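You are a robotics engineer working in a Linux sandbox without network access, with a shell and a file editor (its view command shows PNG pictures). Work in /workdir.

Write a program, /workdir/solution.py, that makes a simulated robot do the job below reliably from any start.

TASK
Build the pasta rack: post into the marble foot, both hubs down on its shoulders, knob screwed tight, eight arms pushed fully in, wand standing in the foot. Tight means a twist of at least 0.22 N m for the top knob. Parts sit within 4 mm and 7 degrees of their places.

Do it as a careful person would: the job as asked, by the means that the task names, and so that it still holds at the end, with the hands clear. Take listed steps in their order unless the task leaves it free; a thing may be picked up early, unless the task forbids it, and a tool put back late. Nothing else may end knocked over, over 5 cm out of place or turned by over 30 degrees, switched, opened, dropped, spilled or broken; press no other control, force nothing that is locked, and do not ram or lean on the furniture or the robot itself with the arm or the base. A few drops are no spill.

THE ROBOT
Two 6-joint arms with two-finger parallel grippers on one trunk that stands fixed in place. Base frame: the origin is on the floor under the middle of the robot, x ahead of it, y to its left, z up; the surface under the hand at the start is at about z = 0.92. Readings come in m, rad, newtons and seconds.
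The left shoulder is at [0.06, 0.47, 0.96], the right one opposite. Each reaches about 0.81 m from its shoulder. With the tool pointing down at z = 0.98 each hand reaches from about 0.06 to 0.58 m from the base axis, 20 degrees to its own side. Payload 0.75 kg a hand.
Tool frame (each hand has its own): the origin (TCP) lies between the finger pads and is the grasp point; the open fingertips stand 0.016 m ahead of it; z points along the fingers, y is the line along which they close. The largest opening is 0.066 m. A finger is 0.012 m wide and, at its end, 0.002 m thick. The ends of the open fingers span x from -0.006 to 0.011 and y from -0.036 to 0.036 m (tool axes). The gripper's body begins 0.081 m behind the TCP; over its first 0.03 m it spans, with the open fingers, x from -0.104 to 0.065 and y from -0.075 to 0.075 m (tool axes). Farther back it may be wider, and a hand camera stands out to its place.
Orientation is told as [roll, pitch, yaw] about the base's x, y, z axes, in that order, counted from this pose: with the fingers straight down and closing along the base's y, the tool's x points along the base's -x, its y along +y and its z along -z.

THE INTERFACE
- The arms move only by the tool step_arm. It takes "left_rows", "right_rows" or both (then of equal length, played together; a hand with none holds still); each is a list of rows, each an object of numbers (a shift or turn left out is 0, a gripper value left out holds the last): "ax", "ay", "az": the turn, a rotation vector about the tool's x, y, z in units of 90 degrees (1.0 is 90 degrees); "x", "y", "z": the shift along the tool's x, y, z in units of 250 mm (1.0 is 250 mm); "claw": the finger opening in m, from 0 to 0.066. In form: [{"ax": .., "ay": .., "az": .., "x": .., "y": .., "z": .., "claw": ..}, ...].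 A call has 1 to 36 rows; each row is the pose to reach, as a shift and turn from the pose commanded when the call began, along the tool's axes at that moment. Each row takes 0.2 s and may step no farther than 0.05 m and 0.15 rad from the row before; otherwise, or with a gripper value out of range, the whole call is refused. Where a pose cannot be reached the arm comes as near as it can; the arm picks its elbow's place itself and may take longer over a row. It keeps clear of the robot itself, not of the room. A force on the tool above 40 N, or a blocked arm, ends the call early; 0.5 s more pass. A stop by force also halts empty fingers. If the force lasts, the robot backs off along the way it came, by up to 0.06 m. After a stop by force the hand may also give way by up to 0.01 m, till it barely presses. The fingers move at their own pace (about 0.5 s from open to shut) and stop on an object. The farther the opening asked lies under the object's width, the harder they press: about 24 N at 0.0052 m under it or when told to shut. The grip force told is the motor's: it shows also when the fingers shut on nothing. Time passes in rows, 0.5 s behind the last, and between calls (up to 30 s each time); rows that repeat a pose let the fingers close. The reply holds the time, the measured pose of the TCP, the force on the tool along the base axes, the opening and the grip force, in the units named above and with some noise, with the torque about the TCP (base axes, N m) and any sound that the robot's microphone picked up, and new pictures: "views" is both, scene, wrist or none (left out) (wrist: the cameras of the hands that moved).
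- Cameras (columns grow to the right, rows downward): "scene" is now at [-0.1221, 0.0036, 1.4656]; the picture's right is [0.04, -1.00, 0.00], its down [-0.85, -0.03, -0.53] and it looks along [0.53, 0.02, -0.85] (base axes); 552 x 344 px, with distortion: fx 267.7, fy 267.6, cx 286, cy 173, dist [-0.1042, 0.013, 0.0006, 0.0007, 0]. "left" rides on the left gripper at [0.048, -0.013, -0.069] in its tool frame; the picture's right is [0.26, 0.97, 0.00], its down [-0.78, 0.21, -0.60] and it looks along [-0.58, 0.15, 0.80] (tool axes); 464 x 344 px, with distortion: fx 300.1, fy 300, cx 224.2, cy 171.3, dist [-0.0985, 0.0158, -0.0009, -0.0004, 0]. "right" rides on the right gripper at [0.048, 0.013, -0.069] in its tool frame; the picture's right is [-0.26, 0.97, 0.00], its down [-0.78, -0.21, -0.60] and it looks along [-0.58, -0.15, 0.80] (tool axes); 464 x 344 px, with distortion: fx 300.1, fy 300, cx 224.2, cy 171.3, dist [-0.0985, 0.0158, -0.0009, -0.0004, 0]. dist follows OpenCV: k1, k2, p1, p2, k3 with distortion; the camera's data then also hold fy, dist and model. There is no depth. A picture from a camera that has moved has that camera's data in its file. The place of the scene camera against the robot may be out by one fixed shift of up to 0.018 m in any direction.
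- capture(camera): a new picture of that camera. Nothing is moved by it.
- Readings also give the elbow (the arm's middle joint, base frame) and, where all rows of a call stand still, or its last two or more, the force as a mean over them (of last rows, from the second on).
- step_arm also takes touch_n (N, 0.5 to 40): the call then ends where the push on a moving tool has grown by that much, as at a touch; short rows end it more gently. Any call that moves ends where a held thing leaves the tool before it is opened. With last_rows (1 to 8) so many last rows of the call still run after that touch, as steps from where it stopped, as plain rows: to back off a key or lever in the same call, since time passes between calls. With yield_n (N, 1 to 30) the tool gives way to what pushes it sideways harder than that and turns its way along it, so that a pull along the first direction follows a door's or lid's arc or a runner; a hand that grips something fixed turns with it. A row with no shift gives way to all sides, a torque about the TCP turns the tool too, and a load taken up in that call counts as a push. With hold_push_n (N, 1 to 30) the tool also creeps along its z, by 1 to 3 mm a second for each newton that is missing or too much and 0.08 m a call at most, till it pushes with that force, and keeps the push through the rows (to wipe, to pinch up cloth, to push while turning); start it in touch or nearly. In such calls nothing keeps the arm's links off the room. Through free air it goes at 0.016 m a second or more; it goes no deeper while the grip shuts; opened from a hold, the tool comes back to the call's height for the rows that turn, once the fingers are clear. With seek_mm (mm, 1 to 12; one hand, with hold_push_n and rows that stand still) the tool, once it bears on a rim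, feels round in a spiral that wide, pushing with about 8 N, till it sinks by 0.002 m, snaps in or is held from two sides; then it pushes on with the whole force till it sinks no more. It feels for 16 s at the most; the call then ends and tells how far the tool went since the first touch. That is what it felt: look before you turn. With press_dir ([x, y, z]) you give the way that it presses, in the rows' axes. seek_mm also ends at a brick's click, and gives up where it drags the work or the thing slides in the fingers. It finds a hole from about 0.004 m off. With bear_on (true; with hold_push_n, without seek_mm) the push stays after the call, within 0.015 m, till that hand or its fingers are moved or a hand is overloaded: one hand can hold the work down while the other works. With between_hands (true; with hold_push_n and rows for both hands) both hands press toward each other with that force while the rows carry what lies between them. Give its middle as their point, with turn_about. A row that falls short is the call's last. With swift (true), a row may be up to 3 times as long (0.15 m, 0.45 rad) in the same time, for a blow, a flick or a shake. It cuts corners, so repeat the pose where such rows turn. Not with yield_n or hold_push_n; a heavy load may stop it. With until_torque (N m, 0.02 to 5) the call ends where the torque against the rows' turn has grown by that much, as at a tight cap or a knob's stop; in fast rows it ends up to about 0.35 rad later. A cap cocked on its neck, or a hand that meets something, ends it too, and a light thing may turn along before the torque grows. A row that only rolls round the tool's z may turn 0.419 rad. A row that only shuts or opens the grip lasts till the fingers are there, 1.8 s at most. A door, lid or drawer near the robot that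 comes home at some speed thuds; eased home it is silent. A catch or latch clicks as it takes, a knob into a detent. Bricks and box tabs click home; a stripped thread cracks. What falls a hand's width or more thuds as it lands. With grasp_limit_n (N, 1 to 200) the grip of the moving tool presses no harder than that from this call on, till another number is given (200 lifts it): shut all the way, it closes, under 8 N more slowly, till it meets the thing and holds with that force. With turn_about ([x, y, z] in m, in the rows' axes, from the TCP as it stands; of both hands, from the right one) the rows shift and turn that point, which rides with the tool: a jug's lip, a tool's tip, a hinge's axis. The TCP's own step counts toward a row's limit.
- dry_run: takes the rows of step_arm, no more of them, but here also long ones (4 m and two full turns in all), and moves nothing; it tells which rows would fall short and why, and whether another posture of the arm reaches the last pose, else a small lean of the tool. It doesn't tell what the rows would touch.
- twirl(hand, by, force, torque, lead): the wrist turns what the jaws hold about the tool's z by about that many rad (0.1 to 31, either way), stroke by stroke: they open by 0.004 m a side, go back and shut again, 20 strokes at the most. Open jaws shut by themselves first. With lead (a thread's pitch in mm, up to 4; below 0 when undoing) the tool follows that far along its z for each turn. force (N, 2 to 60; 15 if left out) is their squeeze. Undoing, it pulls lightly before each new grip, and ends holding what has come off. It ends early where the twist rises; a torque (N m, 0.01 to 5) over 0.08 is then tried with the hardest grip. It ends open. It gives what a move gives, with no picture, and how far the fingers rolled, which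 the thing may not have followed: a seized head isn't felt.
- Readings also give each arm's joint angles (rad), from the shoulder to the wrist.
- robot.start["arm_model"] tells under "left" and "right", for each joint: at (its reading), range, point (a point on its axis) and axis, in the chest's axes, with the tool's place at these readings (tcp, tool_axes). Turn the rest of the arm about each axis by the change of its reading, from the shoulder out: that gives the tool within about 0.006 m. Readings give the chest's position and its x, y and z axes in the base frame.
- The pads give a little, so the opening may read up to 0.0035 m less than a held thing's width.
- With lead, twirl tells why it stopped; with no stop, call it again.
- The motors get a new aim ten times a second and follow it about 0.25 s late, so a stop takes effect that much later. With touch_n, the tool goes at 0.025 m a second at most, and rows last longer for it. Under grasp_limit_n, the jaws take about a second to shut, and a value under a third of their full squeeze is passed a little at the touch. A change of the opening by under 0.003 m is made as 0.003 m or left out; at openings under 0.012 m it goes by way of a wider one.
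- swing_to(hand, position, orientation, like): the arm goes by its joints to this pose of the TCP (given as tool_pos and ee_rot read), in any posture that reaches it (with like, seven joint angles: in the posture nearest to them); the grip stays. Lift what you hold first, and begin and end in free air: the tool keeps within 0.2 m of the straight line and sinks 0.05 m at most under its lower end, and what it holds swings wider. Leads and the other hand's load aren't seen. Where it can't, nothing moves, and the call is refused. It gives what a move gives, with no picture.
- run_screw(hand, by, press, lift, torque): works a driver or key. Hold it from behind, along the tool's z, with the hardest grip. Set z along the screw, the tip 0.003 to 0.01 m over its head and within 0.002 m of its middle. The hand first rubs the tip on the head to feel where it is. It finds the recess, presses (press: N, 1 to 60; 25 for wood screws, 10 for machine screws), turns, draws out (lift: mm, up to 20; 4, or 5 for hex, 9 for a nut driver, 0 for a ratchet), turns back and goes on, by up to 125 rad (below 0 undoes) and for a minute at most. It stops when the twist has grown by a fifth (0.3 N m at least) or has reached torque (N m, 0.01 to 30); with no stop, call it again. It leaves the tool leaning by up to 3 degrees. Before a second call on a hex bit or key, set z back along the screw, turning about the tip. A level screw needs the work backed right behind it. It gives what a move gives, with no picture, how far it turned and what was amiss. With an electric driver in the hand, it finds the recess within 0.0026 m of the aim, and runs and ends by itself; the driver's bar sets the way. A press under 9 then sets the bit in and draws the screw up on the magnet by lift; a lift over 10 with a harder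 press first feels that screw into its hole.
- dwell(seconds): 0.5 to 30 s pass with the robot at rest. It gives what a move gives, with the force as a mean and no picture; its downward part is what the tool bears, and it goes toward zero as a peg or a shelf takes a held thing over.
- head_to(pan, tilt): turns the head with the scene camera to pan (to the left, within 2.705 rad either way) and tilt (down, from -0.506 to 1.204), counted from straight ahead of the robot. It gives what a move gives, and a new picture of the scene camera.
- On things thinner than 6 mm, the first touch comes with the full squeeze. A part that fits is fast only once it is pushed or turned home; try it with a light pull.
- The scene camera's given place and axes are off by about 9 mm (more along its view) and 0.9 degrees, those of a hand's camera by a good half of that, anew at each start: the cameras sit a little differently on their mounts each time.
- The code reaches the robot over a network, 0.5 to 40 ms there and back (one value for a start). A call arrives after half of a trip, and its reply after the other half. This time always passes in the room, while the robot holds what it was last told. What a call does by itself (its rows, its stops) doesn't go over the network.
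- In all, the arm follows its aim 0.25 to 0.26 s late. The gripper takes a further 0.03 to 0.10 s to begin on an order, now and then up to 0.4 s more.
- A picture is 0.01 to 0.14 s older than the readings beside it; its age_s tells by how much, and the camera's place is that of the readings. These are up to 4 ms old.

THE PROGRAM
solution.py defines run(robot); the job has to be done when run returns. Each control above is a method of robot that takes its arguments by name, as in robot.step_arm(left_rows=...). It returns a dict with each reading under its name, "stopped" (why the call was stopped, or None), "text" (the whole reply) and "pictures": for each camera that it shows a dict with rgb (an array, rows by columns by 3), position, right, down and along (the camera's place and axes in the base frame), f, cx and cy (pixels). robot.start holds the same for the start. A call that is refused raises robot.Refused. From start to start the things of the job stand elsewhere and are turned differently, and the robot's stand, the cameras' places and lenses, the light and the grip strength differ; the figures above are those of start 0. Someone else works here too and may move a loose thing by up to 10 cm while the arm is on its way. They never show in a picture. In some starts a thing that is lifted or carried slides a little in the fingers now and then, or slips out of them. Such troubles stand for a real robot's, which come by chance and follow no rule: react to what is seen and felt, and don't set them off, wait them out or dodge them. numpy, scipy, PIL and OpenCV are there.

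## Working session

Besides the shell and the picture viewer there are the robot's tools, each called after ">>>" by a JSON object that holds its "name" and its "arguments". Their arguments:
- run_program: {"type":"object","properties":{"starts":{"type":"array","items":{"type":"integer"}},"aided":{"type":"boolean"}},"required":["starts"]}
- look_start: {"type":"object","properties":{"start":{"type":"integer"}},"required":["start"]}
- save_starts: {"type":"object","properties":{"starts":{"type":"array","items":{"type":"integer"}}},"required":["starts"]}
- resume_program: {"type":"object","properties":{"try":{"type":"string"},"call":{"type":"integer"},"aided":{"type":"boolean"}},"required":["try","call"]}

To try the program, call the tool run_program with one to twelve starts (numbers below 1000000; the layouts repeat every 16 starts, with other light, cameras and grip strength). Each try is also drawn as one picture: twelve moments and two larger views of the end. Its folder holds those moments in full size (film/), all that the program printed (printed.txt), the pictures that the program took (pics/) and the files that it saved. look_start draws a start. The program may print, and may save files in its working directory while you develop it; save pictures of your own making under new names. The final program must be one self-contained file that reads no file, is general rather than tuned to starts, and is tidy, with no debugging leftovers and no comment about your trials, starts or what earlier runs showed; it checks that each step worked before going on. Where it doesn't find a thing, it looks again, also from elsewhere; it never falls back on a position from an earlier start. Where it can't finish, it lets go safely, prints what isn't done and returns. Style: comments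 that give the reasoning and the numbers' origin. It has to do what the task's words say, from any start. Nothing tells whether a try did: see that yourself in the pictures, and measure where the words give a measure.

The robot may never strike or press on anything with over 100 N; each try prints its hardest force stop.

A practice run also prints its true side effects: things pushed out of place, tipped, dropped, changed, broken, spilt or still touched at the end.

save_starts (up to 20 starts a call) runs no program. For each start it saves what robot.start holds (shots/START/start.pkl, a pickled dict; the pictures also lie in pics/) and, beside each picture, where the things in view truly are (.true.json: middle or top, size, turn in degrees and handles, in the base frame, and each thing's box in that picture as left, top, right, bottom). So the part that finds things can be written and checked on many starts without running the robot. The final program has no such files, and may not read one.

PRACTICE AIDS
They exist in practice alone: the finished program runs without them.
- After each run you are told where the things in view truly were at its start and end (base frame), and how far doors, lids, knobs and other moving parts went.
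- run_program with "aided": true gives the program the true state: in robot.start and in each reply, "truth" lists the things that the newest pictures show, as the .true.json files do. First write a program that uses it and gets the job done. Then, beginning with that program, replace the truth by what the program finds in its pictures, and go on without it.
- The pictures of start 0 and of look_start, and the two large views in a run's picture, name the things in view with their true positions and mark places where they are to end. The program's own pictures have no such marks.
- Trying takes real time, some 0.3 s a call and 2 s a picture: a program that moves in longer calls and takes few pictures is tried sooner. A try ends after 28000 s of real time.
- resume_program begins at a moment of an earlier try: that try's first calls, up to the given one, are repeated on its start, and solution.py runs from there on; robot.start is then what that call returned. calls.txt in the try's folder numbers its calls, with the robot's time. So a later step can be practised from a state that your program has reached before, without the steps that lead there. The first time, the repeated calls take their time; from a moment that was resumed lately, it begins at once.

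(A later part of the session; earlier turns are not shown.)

```bash
cd /workdir && ls -la . src tmp && cat build.py && wc -l src/*.py
```

```text
.:
total 76
drwxr-xr-x  8 agent agent  4096 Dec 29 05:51 .
drwxr-xr-x 22 root  root   4096 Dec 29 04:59 ..
-rw-r--r--  1 agent agent   500 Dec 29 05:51 build.py
drwxr-xr-x  2 agent agent  4096 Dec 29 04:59 pics
drwxr-xr-x 10 agent agent  4096 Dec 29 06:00 runs
drwxr-xr-x 18 agent agent  4096 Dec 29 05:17 shots
-rw-r--r--  1 agent agent 34568 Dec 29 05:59 solution.py
drwxr-xr-x  2 agent agent  4096 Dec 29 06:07 src
drwxr-xr-x  3 agent agent  4096 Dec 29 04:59 start0
drwxr-xr-x  3 agent agent  4096 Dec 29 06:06 tmp

src:
total 92
drwxr-xr-x 2 agent agent  4096 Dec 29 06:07 .
drwxr-xr-x 8 agent agent  4096 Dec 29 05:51 ..
-rw-r--r-- 1 agent agent  2774 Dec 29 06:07 a_math.py
-rw-r--r-- 1 agent agent  7717 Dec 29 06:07 b_shapes.py
-rw-r--r-- 1 agent agent  8963 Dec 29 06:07 c_belief.py
-rw-r--r-- 1 agent agent  6536 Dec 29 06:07 d_space.py
-rw-r--r-- 1 agent agent  6485 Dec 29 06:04 e_motion.py
-rw-r--r-- 1 agent agent 17169 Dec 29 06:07 f_vision.py
-rw-r--r-- 1 agent agent  3352 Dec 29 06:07 g_parts.py
-rw-r--r-- 1 agent agent 17427 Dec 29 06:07 h_hands.py

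tmp:
total 204536
drwxr-xr-x 3 agent agent      4096 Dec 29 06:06 .
drwxr-xr-x 8 agent agent      4096 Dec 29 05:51 ..
drwxr-xr-x 2 agent agent      4096 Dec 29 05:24 __pycache__
-rw-r--r-- 1 agent agent       873 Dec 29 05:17 a.py
-rw-r--r-- 1 agent agent      1824 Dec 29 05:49 a_math.py
-rw-r--r-- 1 agent agent   2627559 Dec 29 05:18 all0.png
-rw-r--r-- 1 agent agent   2522782 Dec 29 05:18 all1.png
-rw-r--r-- 1 agent agent 199667030 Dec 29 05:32 b1.pkl
-rw-r--r-- 1 agent agent       932 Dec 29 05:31 b2.py
-rw-r--r-- 1 agent agent      7595 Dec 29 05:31 bundle.py
-rw-r--r-- 1 agent agent      2827 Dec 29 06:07 dev.py
-rw-r--r-- 1 agent agent      2367 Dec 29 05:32 em.py
-rw-r--r-- 1 agent agent      2032 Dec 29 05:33 em2.py
-rw-r--r-- 1 agent agent      2768 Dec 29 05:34 em3.py
-rw-r--r-- 1 agent agent      2945 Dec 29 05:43 fing.py
-rw-r--r-- 1 agent agent      1224 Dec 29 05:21 geo.py
-rw-r--r-- 1 agent agent      1725 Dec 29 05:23 kin.py
-rw-r--r-- 1 agent agent       150 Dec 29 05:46 kp.py
-rw-r--r-- 1 agent agent     46792 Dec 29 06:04 lib.py
-rw-r--r-- 1 agent agent       856 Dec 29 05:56 plot.py
-rw-r--r-- 1 agent agent   2121392 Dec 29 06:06 s1.png
-rw-r--r-- 1 agent agent   2350127 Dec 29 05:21 s2.png
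-rw-r--r-- 1 agent agent       650 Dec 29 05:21 sheet.py
-rw-r--r-- 1 agent agent      1596 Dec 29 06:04 v1.py
-rw-r--r-- 1 agent agent      2365 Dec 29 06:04 v2.py
-rw-r--r-- 1 agent agent      1259 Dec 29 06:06 v3.py
-rw-r--r-- 1 agent agent      5365 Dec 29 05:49 vis0.py
-rw-r--r-- 1 agent agent      3503 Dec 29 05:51 x1.py
-rw-r--r-- 1 agent agent      1002 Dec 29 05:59 x2.py
"""python3 build.py [dev_main]  -> solution.py (dev: imports the library, runs tmp/<dev_main>.py)"""
import sys,glob
src='\n\n'.join(open(f).read().rstrip('\n')+'\n' for f in sorted(glob.glob('/workdir/src/*.py')))
open('/workdir/tmp/lib.py','w').write(src)
if len(sys.argv)>1:
    if sys.argv[1]=='final': open('/workdir/solution.py','w').write(src)
    else: open('/workdir/solution.py','w').write(src+'\n\n'+open('/workdir/tmp/dev.py').read()+'\n\n'+open(f'/workdir/tmp/{sys.argv[1]}.py').read())
  103 src/a_math.py
  162 src/b_shapes.py
  181 src/c_belief.py
  133 src/d_space.py
  120 src/e_motion.py
  295 src/f_vision.py
   67 src/g_parts.py
  307 src/h_hands.py
 1368 total
```

```bash
cd /workdir && cat src/a_math.py src/b_shapes.py src/c_belief.py
```

```text
from collections import namedtuple

import cv2
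import numpy as np
from scipy.linalg import block_diag
from scipy.spatial.transform import Rotation

MM = 0.001
DEG = np.pi / 180
UP = np.array([0.0, 0.0, 1.0])
TABLE = 0.92


# ---------------------------------------------------------------------------------------------
# Poses: 4 x 4 matrices. A "twist" is [shift, rotation vector] in the pose's own axes.
# ---------------------------------------------------------------------------------------------

def turn(axis, angle):
    """The pose (or a stack of them) that is turned about the x, y or z axis."""
    angle = np.asarray(angle, float)
    i, j = {'x': (1, 2), 'y': (2, 0), 'z': (0, 1)}[axis]
    T = np.tile(np.eye(4), angle.shape + (1, 1))
    T[..., i, i] = T[..., j, j] = np.cos(angle)
    T[..., j, i] = np.sin(angle)
    T[..., i, j] = -T[..., j, i]
    return T


def pose(position=(0, 0, 0), rotation=None):
    position = np.asarray(position, float)
    T = np.tile(np.eye(4), position.shape[:-1] + (1, 1))
    T[..., :3, 3] = position
    if rotation is not None:
        T[..., :3, :3] = rotation
    return T


def rot_exp(vector):
    return Rotation.from_rotvec(vector).as_matrix()


def rot_log(matrix):
    return Rotation.from_matrix(matrix).as_rotvec()


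def inverse(T):
    back = np.swapaxes(T[..., :3, :3], -1, -2)
    return pose(-(back @ T[..., :3, 3:])[..., 0], back)


def carry(T, points):
    return np.asarray(points, float) @ T[:3, :3].T + T[:3, 3]


def shifted(T, shift):
    """T moved by a shift that is given in the outer frame."""
    return pose(T[..., :3, 3] + shift, T[..., :3, :3])


def twisted(T, twist):
    return T @ pose(twist[..., :3], rot_exp(twist[..., 3:]))


def twist_between(A, B):
    D = inverse(A) @ B
    return np.concatenate([D[..., :3, 3], rot_log(D[..., :3, :3])], -1)


def adjoint(T):
    """Takes a small twist in T's axes to the outer frame, told about that frame's origin."""
    R, A = T[:3, :3], np.zeros((6, 6))
    A[:3, :3] = A[3:, 3:] = R
    A[:3, 3:] = np.cross(T[:3, 3], R.T).T
    return A


def axes_along(z, x):
    """The rotation whose z axis is z and whose x axis comes nearest to x."""
    z = unit(z)
    y = unit(np.cross(z, x))
    return np.stack([np.cross(y, z), y, np.broadcast_to(z, y.shape)], -1)


def spread(shift, angle):
    """Six standard deviations of a twist, from mm and degrees."""
    return np.r_[np.broadcast_to(shift, 3) * MM, np.broadcast_to(angle, 3) * DEG]


def norm(v):
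    return np.linalg.norm(v, axis=-1)


def unit(v):
    v = np.asarray(v, float)
    return v / np.maximum(norm(v), 1e-12)[..., None]


def wrap(angle, period=2 * np.pi):
    return (angle + period / 2) % period - period / 2


def heading(v):
    return np.arctan2(v[..., 1], v[..., 0])
# ---------------------------------------------------------------------------------------------
# Shapes. All sizes are in mm here and were measured in close pictures of the parts.
# ---------------------------------------------------------------------------------------------

class Shape:
    """Edges for the cameras to look for, and boxes for what it hides or may bump into."""

    def __init__(self, girth=1000):
        self.girth = girth * MM          # its smallest width, by which a camera tells its distance
        self.points, self.tangents = np.zeros((0, 3)), np.zeros((0, 3))
        self.boxes, self.halves, self.rounds = np.zeros((0, 4, 4)), np.zeros((0, 3)), np.zeros(0, bool)
        self.profile = self.sides = None

    def edge(self, points, tangents):
        self.points = np.vstack([self.points, points * MM])
        self.tangents = np.vstack([self.tangents, np.broadcast_to(unit(tangents), points.shape)])

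    def line(self, a, b, count):
        a, b = np.array(a, float), np.array(b, float)
        self.edge(a + (0.05 + 0.9 * (np.arange(count)[:, None] + 0.5) / count) * (b - a), b - a)

    def square(self, width, z, count, yaw=0.0):
        corners = carry(turn('z', yaw), [(x * width / 2, y * width / 2, z) for x, y in CORNERS])
        for i in range(4):
            self.line(corners[i - 1], corners[i], count)

    def ring(self, T, radius, count):
        around = turn('z', np.arange(count) * 2 * np.pi / count)
        self.edge(carry(T, radius * around[:, :3, 0]), around[:, :3, 1] @ T[:3, :3].T)

    def box(self, low, high, yaw=0.0, round_=False):
        low, high = np.array(low) * MM, np.array(high) * MM
        self.boxes = np.concatenate([self.boxes, [turn('z', yaw) @ pose((low + high) / 2)]])
        self.halves, self.rounds = np.vstack([self.halves, (high - low) / 2]), np.r_[self.rounds, round_]
        return self

    def drum(self, radius, z0, z1):
        return self.box((-radius, -radius, z0), (radius, radius, z1), round_=True)

    def block(self, width, z0, z1, across, along, rims, yaw=0.0):
        for z in rims:
            self.square(width, z, across, yaw)
        for x, y in CORNERS:
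            ends = [(x * width / 2, y * width / 2, z) for z in (z0, z1)]
            self.line(*carry(turn('z', yaw), ends), along)
        self.box((-width / 2, -width / 2, z0), (width / 2, width / 2, z1), yaw)

    def lathe(self, profile, spacing, around):
        """A turned shape from (radius, z) corners, of which only the outline is looked for."""
        self.profile, sides = np.array(profile) * MM, []
        for (r0, z0), (r1, z1) in zip(profile, profile[1:]):
            count = int((z1 - z0) / spacing + 0.4)
            for t in (np.arange(count) + 0.5) / max(count, 1):
                sides.append(((r0 + t * (r1 - r0)) * MM, (z0 + t * (z1 - z0)) * MM, (r1 - r0) / (z1 - z0)))
        self.sides = np.array(sides)
        for radius, z in profile:
            self.ring(pose(z * UP), radius, around)
        return self

    def outline(self, eye):
        """Points on the edges and their directions, for an eye at this place."""
        if self.profile is None:
            return self.points, self.tangents
        points, tangents = [self.points], [self.tangents]
        r, z, slope = self.sides.T
        graze = (r + slope * (eye[2] - z)) / max(norm(eye[:2]), 1e-6)
        for way in (1, -1):
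            a = heading(eye) + way * np.arccos(np.clip(graze, -1, 1))
            points.append(np.c_[r * np.cos(a), r * np.sin(a), z][abs(graze) < 0.97])
            tangents.append(unit(np.c_[slope * np.cos(a), slope * np.sin(a), np.ones_like(a)])[abs(graze) < 0.97])
        points, tangents = np.vstack(points), np.vstack(tangents)
        # A point is on the outline if the line of sight through it misses the body.
        along = self.profile[:, 0].max() * np.sinh(np.linspace(-3, 3, 25)) / 4
        sight = points[:, None] + along[:, None] * unit(points - eye)[:, None]
        radii, heights = self.profile.T
        depth = np.minimum(np.interp(sight[..., 2], heights, radii) - norm(sight[..., :2]),
                           np.minimum(sight[..., 2] - heights[0], heights[-1] - sight[..., 2]))
        keep = depth.max(1) < 0.1 * MM
        return points[keep], tangents[keep]


CORNERS = ((1, 1), (-1, 1), (-1, -1), (1, -1))
FOOT_TOP, TENON, SHOULDERS, POST_TOP, STUD_TIP = 35, 28, (220, 285), 314, 328
WAND_HOLE = (52, -52)
HUB, HUB_TOP, ROD, WAND, KNOB_TOP = 64, 30, 140, 165, 38


def foot_shape():
    shape = Shape(150)
    shape.block(150, 0, FOOT_TOP, 14, 3, (0, FOOT_TOP))
    shape.square(19, FOOT_TOP, 4)
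    shape.ring(pose(WAND_HOLE + (FOOT_TOP,)), 5.4, 10)
    return shape


def post_shape():
    """From the tenon's end up. The last square step is turned by 45 degrees."""
    shape = Shape(26)
    shape.block(17.7, 0, TENON, 3, 4, (0,))
    shape.block(26, TENON, SHOULDERS[0], 3, 16, (TENON, SHOULDERS[0]))
    shape.block(19.6, *SHOULDERS, 3, 8, SHOULDERS[1:])
    shape.block(12.8, SHOULDERS[1], POST_TOP, 2, 4, (POST_TOP,), 45 * DEG)
    return shape.drum(3, POST_TOP, STUD_TIP)


def hub_shape(hole):
    """About its middle, for it is the same either way up."""
    shape = Shape(45)
    shape.block(HUB, -HUB_TOP / 2, HUB_TOP / 2, 8, 4, (-HUB_TOP / 2, HUB_TOP / 2))
    for way in (1, -1):
        shape.square(hole, way * HUB_TOP / 2, 4)
    for k in range(4):
        shape.ring(turn('z', k * np.pi / 2) @ pose((HUB / 2, 0, 0)) @ turn('y', np.pi / 2), 5.7, 10)
    return shape


def rod_shape():
    shape = Shape(11).drum(5.5, -ROD / 2, ROD / 2)
    return shape.lathe([(4.05, -ROD / 2), (5.5, 2 - ROD / 2), (5.5, ROD / 2 - 2), (4.05, ROD / 2)], 9, 12)


def wand_shape():
    """About its middle, the head at +z."""
    shape = Shape(10).drum(5, -WAND / 2, 55).drum(7, 55, WAND / 2)
    return shape.lathe([(3.3, -WAND / 2), (5.05, -80.5), (5.05, 52.3), (7.1, 56.8), (7.1, 78.6), (4.4, WAND / 2)], 9, 12)


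def knob_shape():
    shape = Shape(30).drum(12, 0, 6).drum(9, 6, 18).drum(17, 18, KNOB_TOP)
    return shape.lathe([(11.9, 0), (11.9, 2.7), (9, 8.3), (9.1, 15), (15.8, 21.1), (17, 31.9), (12, 38.4)], 3, 24)


def rest_shape():
    """The rods lie along its x axis, across two rails."""
    shape = Shape().box((-50, -155, 0), (50, 155, 4))
    for way in (1, -1):
        shape.box((way * 35 - 4, -155, 4), (way * 35 + 4, 155, 21))
    return shape


def finger_shape(way):
    """In tool axes, with y counted from its pad. The lines are its outline in its own camera."""
    shape = Shape()
    flip = np.array([1, way, 1])
    shape.line(flip * (8.74, 2.10, 15), flip * (15.91, 17.03, -20), 14)
    shape.line(flip * (9, -0.09, 15.34), flip * (0.5, -0.09, 15.34), 5)
    shape.line(flip * (-1.09, -0.18, 15), flip * (-19.11, 4.85, -35), 14)
    for x0, x1, thick, z0, z1 in ((-6, 11, 5, 8, 16), (-8, 13, 10, -4, 8), (-14, 17, 17, -20, -4),
                                  (-21, 25, 28, -45, -20), (-21, 32, 36, -81, -45)):
        shape.box((x0, min(0, way * thick), z0), (x1, max(0, way * thick), z1))
    shape.hulls = [flip * np.array(hull) * MM for hull in (
        [(10.5, -1, 16), (10.5, 2, 16), (-1, -1, 16), (-1, 2, 16),
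         (25, -1, -45), (25, 21, -45), (-21, -1, -55), (-10, 21, -55)],
        [(x, y, z) for x, z in ((25, -43), (32, -52), (25, -70), (0, -70)) for y in (-1, 34)])]
    return shape


# The arm's links, each in its own frame. The gripper's body is as the task tells it.
UPPER_ARM = Shape().box((-40, -50, 0), (75, 50, 345))
FOREARM = Shape().box((-40, -50, -35), (40, 50, 325))
GRIPPER = Shape().box((-40, -75, -115), (40, 75, -81)).box((-104, -35, -140), (0, 35, -81))
GRIPPER.box((0, -35, -125), (65, 35, -69)).box((-45, -50, -225), (45, 50, -115))
# ---------------------------------------------------------------------------------------------
# What the robot believes. The arms are several degrees off their readings, so their errors, the
# cameras' mounts and the places of all parts are estimated together, in one Kalman filter.
# ---------------------------------------------------------------------------------------------

class Belief:
    def __init__(self):
        self.mean, self.cov = np.zeros(0), np.zeros((0, 0))

    def enrol(self, sigmas):
        slot = slice(len(self.mean), len(self.mean) + len(sigmas))
        self.mean = np.pad(self.mean, (0, len(sigmas)))
        self.cov = np.pad(self.cov, (0, len(sigmas)))
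        self.fade(slot, 0.0, np.diag(np.square(sigmas)))
        return slot

    def fade(self, slot, keep, doubt):
        """Keep this share of what is known of a slot, and add new doubt."""
        self.mean[slot] *= keep
        self.cov[slot] *= keep
        self.cov[:, slot] *= keep
        self.cov[slot, slot] += doubt


class Thing:
    """A part. Its pose is held in its parent's frame: a hand, another part or (None) the room."""

    def __init__(self, belief, name, shape):
        self.belief, self.name, self.shape = belief, name, shape
        self.slot = belief.enrol(np.zeros(6))
        self.parent = self.anchor = self.play = None

    @property
    def known(self):
        return self.anchor is not None

    def put(self, parent, local, doubt, play=np.zeros(6), frame=np.eye(4)):
        """Doubt: how well this pose is known. Play: how a small knock moves it. Both are standard
        deviations in a frame that is given in the thing's own."""
        self.parent, self.anchor = parent, local
        doubt, self.play = (adjoint(frame) @ np.diag(s ** 2) @ adjoint(frame).T for s in (doubt, play))
        self.belief.fade(self.slot, 0.0, doubt)

    def loosen(self, knocks):
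        self.belief.fade(self.slot, 1.0, knocks ** 2 * self.play)

    def local(self):
        return twisted(self.anchor, self.belief.mean[self.slot])

    def pose(self):
        return self.parent.pose() @ self.local() if self.parent else self.local()

    def jacobian(self):
        """How its pose follows the belief, as twists in the base frame."""
        J = self.parent.jacobian() if self.parent else np.zeros((6, len(self.belief.mean)))
        J[:, self.slot] += adjoint(self.pose())
        return J


# The chain of either arm, from robot.start["arm_model"]; the right is the left's mirror image.
# The readings have a seventh joint, the third, that never moves.
SIDES = {'left': -1, 'right': 1}
MOVING = [0, 1, 3, 4, 5, 6]
ELBOW, FORE, HAND = np.array([0.059549, 0, 0.3]), 0.3, 0.1997
ELBOW_KINK = np.arctan2(ELBOW[0], ELBOW[2])
# The joints' ranges less 0.05 rad for their lag; the elbow also stays 0.13 rad short of straight.
LOWEST = np.array([-3.0, -1.76, ELBOW_KINK + 0.13, -3.0, -1.78, -3.0])
HIGHEST = np.array([3.0, 1.17, 3.05, 3.0, 2.15, 3.0])
FINGERS_DOWN = np.diag([-1.0, 1.0, -1.0])
WIDE_OPEN = 0.066


def links(side, q):
    """The frames behind each of the six joints, from the shoulder; the last is the tool's."""
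    q = np.moveaxis(np.asarray(q, float), -1, 0)
    waist = turn('z', side * q[0])
    upper = waist @ turn('y', q[1])
    fore = upper @ pose(ELBOW) @ turn('y', q[2])
    rolled = fore @ pose(FORE * UP) @ turn('z', side * q[3])
    bent = rolled @ turn('y', q[4])
    return waist, upper, fore, rolled, bent, bent @ turn('z', side * q[5]) @ pose(HAND * UP)


def postures(side, T):
    """The two sets of joint angles (elbow up, wrist either way) for a tool pose, or NaN."""
    wrist = T[..., :3, 3] - HAND * T[..., :3, 2]
    out, upper = norm(wrist[..., :2]), norm(ELBOW)
    fold = ((wrist ** 2).sum(-1) - upper ** 2 - FORE ** 2) / (2 * upper * FORE)
    fold = np.arccos(np.where(abs(fold) < 1, fold, np.nan))
    lean = np.arctan2(out, wrist[..., 2]) - np.arctan2(FORE * np.sin(fold), upper + FORE * np.cos(fold))
    M = inverse(turn('z', heading(wrist)) @ turn('y', lean + fold)) @ T
    return np.stack([np.stack([
        side * heading(wrist), lean - ELBOW_KINK, fold + ELBOW_KINK,
        side * np.arctan2(way * M[..., 1, 2], way * M[..., 0, 2]),
        way * np.arccos(np.clip(M[..., 2, 2], -1, 1)),
        side * np.arctan2(way * M[..., 2, 1], -way * M[..., 2, 0])], -1) for way in (1, -1)], -2)


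def joint_twists(side, frames):
    """What a turn of each joint does, as twists in the frames' outer frame."""
    axes = np.array([f[:3, k] * (side if k == 2 else 1) for f, k in zip(frames, (2, 1, 1, 2, 1, 2))])
    return np.c_[np.cross([f[:3, 3] for f in frames], axes), axes].T


class Arm:
    # What is left over after joint offsets and the shoulder's place: it changes with the posture.
    SLOP = spread(0.45, 0.1)
    # The cameras' nominal places on the grippers, as the readings give them.
    MOUNTS = {'left': pose((0.04813, -0.01279, -0.06997), rot_exp([-0.54348, -0.41855, 1.26322])),
              'right': pose((0.04801, 0.01254, -0.06979), rot_exp([-0.44817, -0.58284, 1.75862]))}

    def __init__(self, belief, name):
        self.belief, self.name, self.side = belief, name, SIDES[name]
        self.shoulder = pose((0.06, -0.47 * self.side, 0.96))
        self.offsets = belief.enrol(np.array([1.2, 1.0, 1.2, 3.0, 3.0, 3.5]) * DEG)
        self.base = belief.enrol(spread(5, (0.45, 0.45, 0)))
        self.slop = belief.enrol(self.SLOP)
        self.mount = belief.enrol(spread(2.5, 0.45))
        self.fingers = [Thing(belief, 'finger', finger_shape(way)) for way in (1, -1)]
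        for finger in self.fingers:
            finger.put(self, np.eye(4), spread(0.05, 0.02))
        self.q = self.aim = self.width = self.grip = self.force = self.moment = None
        self.claw = self.opening = self.held_width = WIDE_OPEN

    def read(self, reply):
        """Take up new readings. The told TCP is finer than the told joints, so it refines them."""
        told = {key[len(self.name) + 1:]: value for key, value in reply.items() if key.startswith(self.name + '_')}
        q = np.array(told['joint angles'])[MOVING]
        frames = [self.shoulder @ f for f in links(self.side, q)]
        tool = pose(told['tool_pos'], Rotation.from_euler('xyz', told['ee_rot']).as_matrix() @ FINGERS_DOWN)
        weight = 1 / spread(0.08, 0.04)
        J = adjoint(inverse(frames[-1])) @ joint_twists(self.side, frames) * weight[:, None]
        q += np.linalg.solve(J.T @ J + np.eye(6) / 0.0006 ** 2, J.T @ (weight * twist_between(frames[-1], tool)))
        if self.q is not None:
            keep = np.exp(-norm(q - self.q) / 1.5)
            self.belief.fade(self.slop, keep, np.diag(self.SLOP ** 2) * (1 - keep ** 2))
        self.q, self.width, self.grip = q, told['gripper_width'], told['finger_force']
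        self.force, self.moment = np.array(told.get('mean force', told['wrist_force'])), np.array(told['moment'])
        for finger, way in zip(self.fingers, (1, -1)):
            finger.anchor = pose((0, way * self.width / 2, 0))

    def true_base(self):
        return twisted(self.shoulder, self.belief.mean[self.base])

    def frames(self, q):
        base = self.true_base()
        return [base @ f for f in links(self.side, q + self.belief.mean[self.offsets])]

    def pose(self, q=None):
        """Where the tool truly is at these readings."""
        return twisted(self.frames(self.q if q is None else q)[-1], self.belief.mean[self.slop])

    def jacobian(self, q=None):
        frames = self.frames(self.q if q is None else q)
        J = np.zeros((6, len(self.belief.mean)))
        J[:, self.offsets] = joint_twists(self.side, frames)
        J[:, self.base] = adjoint(self.shoulder)
        J[:, self.slop] = adjoint(frames[-1])
        return J

    def lens(self):
        return twisted(self.MOUNTS[self.name], self.belief.mean[self.mount])

    def solve(self, T):
        """The two readings at which the tool truly is at T; NaN for one that is out of range."""
        slop = twisted(np.eye(4), self.belief.mean[self.slop])
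        q = wrap(postures(self.side, inverse(self.true_base()) @ T @ inverse(slop)) - self.belief.mean[self.offsets])
        return np.where(((q > LOWEST) & (q < HIGHEST)).all(-1, keepdims=True), q, np.nan)

    def solve_near(self, T, q):
        """The reading for T in the posture of q, or NaN."""
        both = self.solve(T)
        gaps = np.nan_to_num(abs(both - q[..., None, :]).max(-1), nan=9.0)
        best = np.take_along_axis(both, gaps.argmin(-1)[..., None, None], -2)[..., 0, :]
        return np.where(gaps.min(-1)[..., None] < 1.4, best, np.nan)

    def ease(self, q):
        """How far (rad) a posture is from joint stops and from a straight wrist or elbow."""
        true = q + self.belief.mean[self.offsets]
        return np.nan_to_num(np.min([(q - LOWEST).min(-1), (HIGHEST - q).min(-1), true[..., 2] - LOWEST[2],
                                     abs(true[..., 4]) - 0.15, abs(q[..., 4]) - 0.15], 0), nan=-1.0)
```

```bash
cd /workdir && cat src/d_space.py src/e_motion.py
```

```text
# ---------------------------------------------------------------------------------------------
# Free space. Everything is a set of boxes, and ways are planned in joint space.
# ---------------------------------------------------------------------------------------------

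class Stuck(Exception):
    """A step didn't work; the caller may look again and try anew."""


FAR = 0.04      # gaps are only worked out up to this
# Besides the worktop and the robot's own stand: the kitchen's things stand behind the parts, a
# row of low ones first, then jugs and machines. Their zones are kept free as a whole.
WORKTOP = Shape().box((200, -1200, 0), (1500, 1200, 920))
ROOM = Shape().box((-400, -700, 0), (200, 700, 890)).box((-400, -130, 0), (0, 130, 1700))
ROOM.box((690, -900, 0), (1500, 900, 1400)).box((540, -900, 0), (700, -230, 1090))
BACK_ROW = Shape().box((550, -230, 0), (700, 900, 990))
PLINTH = Shape().box((-170, -90, -80), (90, 90, 45))


def boxes_of(shape, T):
    return T[..., None, :, :] @ shape.boxes, shape.halves


def joined(sets):
    return np.concatenate([s[0] for s in sets], -3), np.concatenate([s[1] for s in sets])


def gaps_between(moving, others):
    """For each of n placings of a set of boxes, its least gap to the other boxes.

    The gap is the widest separation along the 15 axes that can part two boxes."""
    (A, half_a), (B, half_b) = moving, others
    B = np.broadcast_to(B, (len(A),) + B.shape[-3:])
    reach_a, reach_b = (np.einsum('nkij,kj->nki', abs(T[..., :3, :3]), h) for T, h in ((A, half_a), (B, half_b)))
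    apart = abs(A[:, :, None, :3, 3] - B[:, None, :, :3, 3]) - reach_a[:, :, None] - reach_b[:, None]
    n, i, j = np.nonzero((apart < FAR).all(-1))
    D = inverse(A[n, i]) @ B[n, j]
    own, their = np.broadcast_to(np.eye(3), (len(n), 3, 3)), np.swapaxes(D[:, :3, :3], 1, 2)
    axes = unit(np.concatenate([own, their, np.cross(own[:, :, None], their[:, None]).reshape(-1, 9, 3)], 1))
    gap = (abs(axes @ D[:, :3, 3:]) - abs(axes) @ half_a[i, :, None]
           - abs(axes @ D[:, :3, :3]) @ half_b[j, :, None])[..., 0]
    least = np.full(len(A), FAR)
    np.minimum.at(least, n, np.where(norm(axes) > 0.5, gap, -1.0).max(1))
    return least


def hand_boxes(arm, tool, width):
    """The gripper's body and its fingers, as two sets."""
    fingers = [boxes_of(f.shape, tool @ pose((0, way * width / 2, 0))) for f, way in zip(arm.fingers, (1, -1))]
    return boxes_of(GRIPPER, tool), joined(fingers)


def arm_boxes(arm, q, width):
    frames = arm.frames(q)
    return joined([boxes_of(UPPER_ARM, frames[1]), boxes_of(FOREARM, frames[2]), *hand_boxes(arm, frames[-1], width)])


class Space:
    """What one arm may bump into, with the fingers this wide and these (shape, pose) loads."""

    def __init__(self, arm, obstacles, width, loads=(), touched=()):
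        self.arm, self.width, self.loads = arm, width, loads
        self.obstacles = joined(obstacles)
        self.touched = joined(touched) if touched else None     # these only fingers and load may touch
        self.plinth = boxes_of(PLINTH, arm.shoulder)

    def gaps(self, q, fine=1):
        """The least gap at each posture; that of fingers and load counts fine times."""
        frames = self.arm.frames(np.atleast_2d(q))
        body, fingers = hand_boxes(self.arm, frames[-1], self.width)
        upper, fore = boxes_of(UPPER_ARM, frames[1]), boxes_of(FOREARM, frames[2])
        loads = [boxes_of(shape, frames[-1] @ T) for shape, T in self.loads]
        hand = joined([body, fingers] + loads)
        gaps = [gaps_between(joined([upper, fore, body]), self.obstacles),
                gaps_between(joined([fingers] + loads), self.obstacles) * fine,
                gaps_between(hand, self.plinth), gaps_between(hand, upper)]
        if loads:
            gaps.append(gaps_between(joined(loads), fore))
        if self.touched:
            gaps.append(gaps_between(joined([upper, fore, body]), self.touched))
        return np.min(gaps, 0)

    def route(self, start, goal, margin, random):
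        """Joint angles to go by, from start to goal (RRT-connect, then shortcuts), or None."""
        ends = np.array([start, goal])
        at_ends = np.minimum(self.gaps(ends) - 1.5 * MM, margin)

        def free(a, b):
            q = np.linspace(a, b, int(abs(b - a) @ SWEEP / 0.012) + 2)
            # Near its ends a way may be as tight as they are.
            from_ends = abs(q[:, None] - ends) @ SWEEP
            needed = np.minimum(margin, (at_ends + 0.1 * np.maximum(from_ends - 0.03, 0)).min(1))
            return all((self.gaps(q[part]) >= needed[part]).all()
                       for part in (slice(2, None, 5), np.arange(len(q)) % 5 != 2) if len(q[part]))

        if free(start, goal):
            return [start, goal]
        trees = [([start], [None]), ([goal], [None])]
        for attempt in range(900):
            (nodes, parents), (others, _) = trees[attempt % 2], trees[1 - attempt % 2]
            wish = np.clip(start + random.random() * (goal - start) + random.normal(size=6) * ROAM, LOWEST, HIGHEST)
            near = int((abs(nodes - wish) @ SWEEP).argmin())
            new = nodes[near] + (wish - nodes[near]) * min(1, random.uniform(0.05, 0.4) / (abs(wish - nodes[near]) @ SWEEP))
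            if not free(nodes[near], new):
                continue
            nodes.append(new)
            parents.append(near)
            meet = int((abs(others - new) @ SWEEP).argmin())
            if free(new, others[meet]):
                way = []
                for (nodes, parents), k in zip(trees, (len(nodes) - 1, meet)[::1 - 2 * (attempt % 2)]):
                    way.reverse()
                    while k is not None:
                        way.append(nodes[k])
                        k = parents[k]
                return self.shortened(way, free)
        return None

    @staticmethod
    def shortened(way, free):
        short, k = [way[0]], 0
        while k < len(way) - 1:
            k = next(j for j in range(len(way) - 1, k, -1) if j == k + 1 or free(way[k], way[j]))
            short.append(way[k])
        for _ in range(3):
            for k in range(1, len(short) - 1):
                nearer = short[k] + 0.35 * ((short[k - 1] + short[k + 1]) / 2 - short[k])
                if free(short[k - 1], nearer) and free(nearer, short[k + 1]):
                    short[k] = nearer
        return short


SWEEP = np.array([0.6, 0.6, 0.45, 0.2, 0.22, 0.12])     # m that the hand sweeps per rad of each joint
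ROAM = np.array([0.4, 0.5, 0.5, 0.8, 0.8, 0.8])
# ---------------------------------------------------------------------------------------------
# Moving. A joint stands still while its aim moves within a band of friction, and trails the aim
# by that band's edge. So every aim is set ahead by the edge, and the edges are learnt as it goes.
# ---------------------------------------------------------------------------------------------

class Motion:
    BAND = np.array([0.002, 0.013, 0.007, 0.002, 0.004, 0.002])     # half its width, in rad
    STILL = 0.00015 / SWEEP

    def __init__(self, robot, arms):
        self.robot, self.arms = robot, arms
        self.reply = None
        self.edges = {arm: np.zeros((2, 6)) for arm in arms}        # learnt, going up and down
        self.ways = {arm: np.zeros(6) for arm in arms}
        self.take(robot.start)
        for arm in arms:
            arm.aim = arm.q.copy()

    def take(self, reply):
        self.reply = reply
        for arm in self.arms:
            arm.read(reply)

    def lag(self, arm, q, ways):
        """Reading minus aim for joints that have last moved these ways (1, -1 or 0: not known)."""
        _, _, fore, rolled, _, tool = links(arm.side, q)
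        out = [float(f[:3, 3] @ turn('z', arm.side * q[0])[:3, 0]) for f in (fore, rolled, tool)]
        sag = np.array([0, 0.02 * out[0] + 0.02 * out[1] + 0.012 * out[2], 0.0065, 0, 0, 0])
        up, down = self.edges[arm]
        return sag - ways * self.BAND + (up + down) / 2 + ways * (up - down) / 2

    def told_pose(self, arm, q):
        return arm.shoulder @ links(arm.side, q)[-1]

    def sync(self, arm):
        """Make the aim known again: swing_to is the one call that takes it outright."""
        aim = np.clip(arm.q - self.lag(arm, arm.q, np.zeros(6)), LOWEST, HIGHEST)
        T = self.told_pose(arm, aim)
        angles = Rotation.from_matrix(T[:3, :3] @ FINGERS_DOWN).as_euler('xyz')
        self.take(self.robot.swing_to(hand=arm.name, position=T[:3, 3].tolist(), orientation=angles.tolist(),
                                      like=np.insert(aim, 2, 0.0).tolist()))
        arm.aim, self.ways[arm] = aim, np.zeros(6)

    def play(self, arm, aims, **options):
        """Send joint aims as rows, split to stay under 0.05 m and 0.15 rad a row and 36 a call."""
        rows = [arm.aim]
        for aim in aims:
            step = twist_between(self.told_pose(arm, rows[-1]), self.told_pose(arm, aim))
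            count = int(max(norm(step[:3]) / 0.04, norm(step[3:]) / 0.125, abs(aim - rows[-1]).max() / 0.16)) + 1
            rows += list(np.linspace(rows[-1], aim, count + 1)[1:])
        views = options.pop('views', 'none')
        for first in range(1, len(rows), 36):
            batch = np.array(rows[first:first + 36])
            steps = twist_between(self.told_pose(arm, arm.aim), self.told_pose(arm, batch))
            steps /= [0.25] * 3 + [np.pi / 2] * 3
            sent = [dict(zip(('x', 'y', 'z', 'ax', 'ay', 'az'), step.tolist()), claw=arm.claw) for step in steps]
            self.take(self.robot.step_arm(**{arm.name + '_rows': sent}, **options,
                                          views=views if first + 36 >= len(rows) else 'none'))
            arm.aim = batch[-1]
            short = any(key.startswith(arm.name + ' hand') for key in self.reply)
            if self.reply['stopped'] or short or abs(arm.q - arm.aim).max() > 0.3:
                arm.aim, self.ways[arm] = None, np.zeros(6)
                raise Stuck(f'the {arm.name} arm was stopped: {self.reply["stopped"] or "out of reach"}')

    def follow(self, arm, path, hold=0, learn=0.6, **options):
        """Lead the joints through these readings, one row each, then hold still for some rows."""
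        at, aim, ways, aims = arm.q, arm.aim, self.ways[arm], []
        for q in path:
            moves = abs(q - at) > self.STILL
            ways = np.where(moves, np.sign(q - at), ways)
            aim, at = np.where(moves, q - self.lag(arm, q, ways), aim), np.where(moves, q, at)
            aims.append(aim)
        moved, travel = at != arm.q, norm(at - arm.q)
        self.play(arm, aims + [aim] * hold, **options)
        self.ways[arm] = ways
        surprise = np.where(moved, arm.q - aim - self.lag(arm, arm.q, ways), 0) * learn
        # After a long way the sag has changed, which moves both edges; else only the one in use.
        shared = min(travel / 0.5, 0.7)
        self.edges[arm] += surprise * np.array([np.where(ways > 0, 1, shared), np.where(ways < 0, 1, shared)])
        self.edges[arm] = np.clip(self.edges[arm], -0.025, 0.025)

    def travel(self, arm, way, **options):
        """Go along a planned way, with a halt at each corner so that it isn't cut."""
        path = []
        for a, b in zip(way, way[1:]):
            tools = self.told_pose(arm, np.linspace(a, b, 9))
            steps = twist_between(tools[:-1], tools[1:])
            count = int(8 * max(norm(steps[:, :3]).max() / 0.036, norm(steps[:, 3:]).max() / 0.115)) + 2
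            path += [a + (b - a) * t for t in np.r_[0.3, 1:count, count - 0.3, count, count] / count]
        self.follow(arm, path, **options)

    def line(self, arm, goal, step):
        """Readings along the straight way to a true pose, in steps (m) of at most this length."""
        start = arm.pose()
        whole = twist_between(start, goal)
        count = int(max(norm(whole[:3]), 0.2 * norm(whole[3:])) / step) + 1
        path = [arm.q]
        for T in twisted(start, np.arange(1, count + 1)[:, None] / count * whole):
            path.append(arm.solve_near(T, path[-1]))
        if np.isnan(path).any():
            raise Stuck(f'the {arm.name} arm cannot go straight to its goal')
        return path[1:]

    def glide(self, arm, goal, step=0.012, **options):
        self.follow(arm, self.line(arm, goal, step), **options)

    def miss(self, arm, goal, point=(0, 0, 0)):
        """How far a point that rides with the tool is from its goal; 1 degree counts as 1.5 mm."""
        tool = arm.pose()
        return max(norm(carry(tool, point) - carry(goal, point)), norm(twist_between(tool, goal)[3:]) * 1.5 * MM / DEG)

    def settle(self, arm, goal, within=0.4 * MM, point=(0, 0, 0), tries=5):
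        for _ in range(tries):
            if self.miss(arm, goal, point) < within:
                break
            self.glide(arm, goal, hold=1)

    def fingers(self, arm, width, rows=3, **options):
        arm.claw = float(np.clip(width, 0, WIDE_OPEN))
        self.play(arm, [arm.aim] * rows, **options)
```

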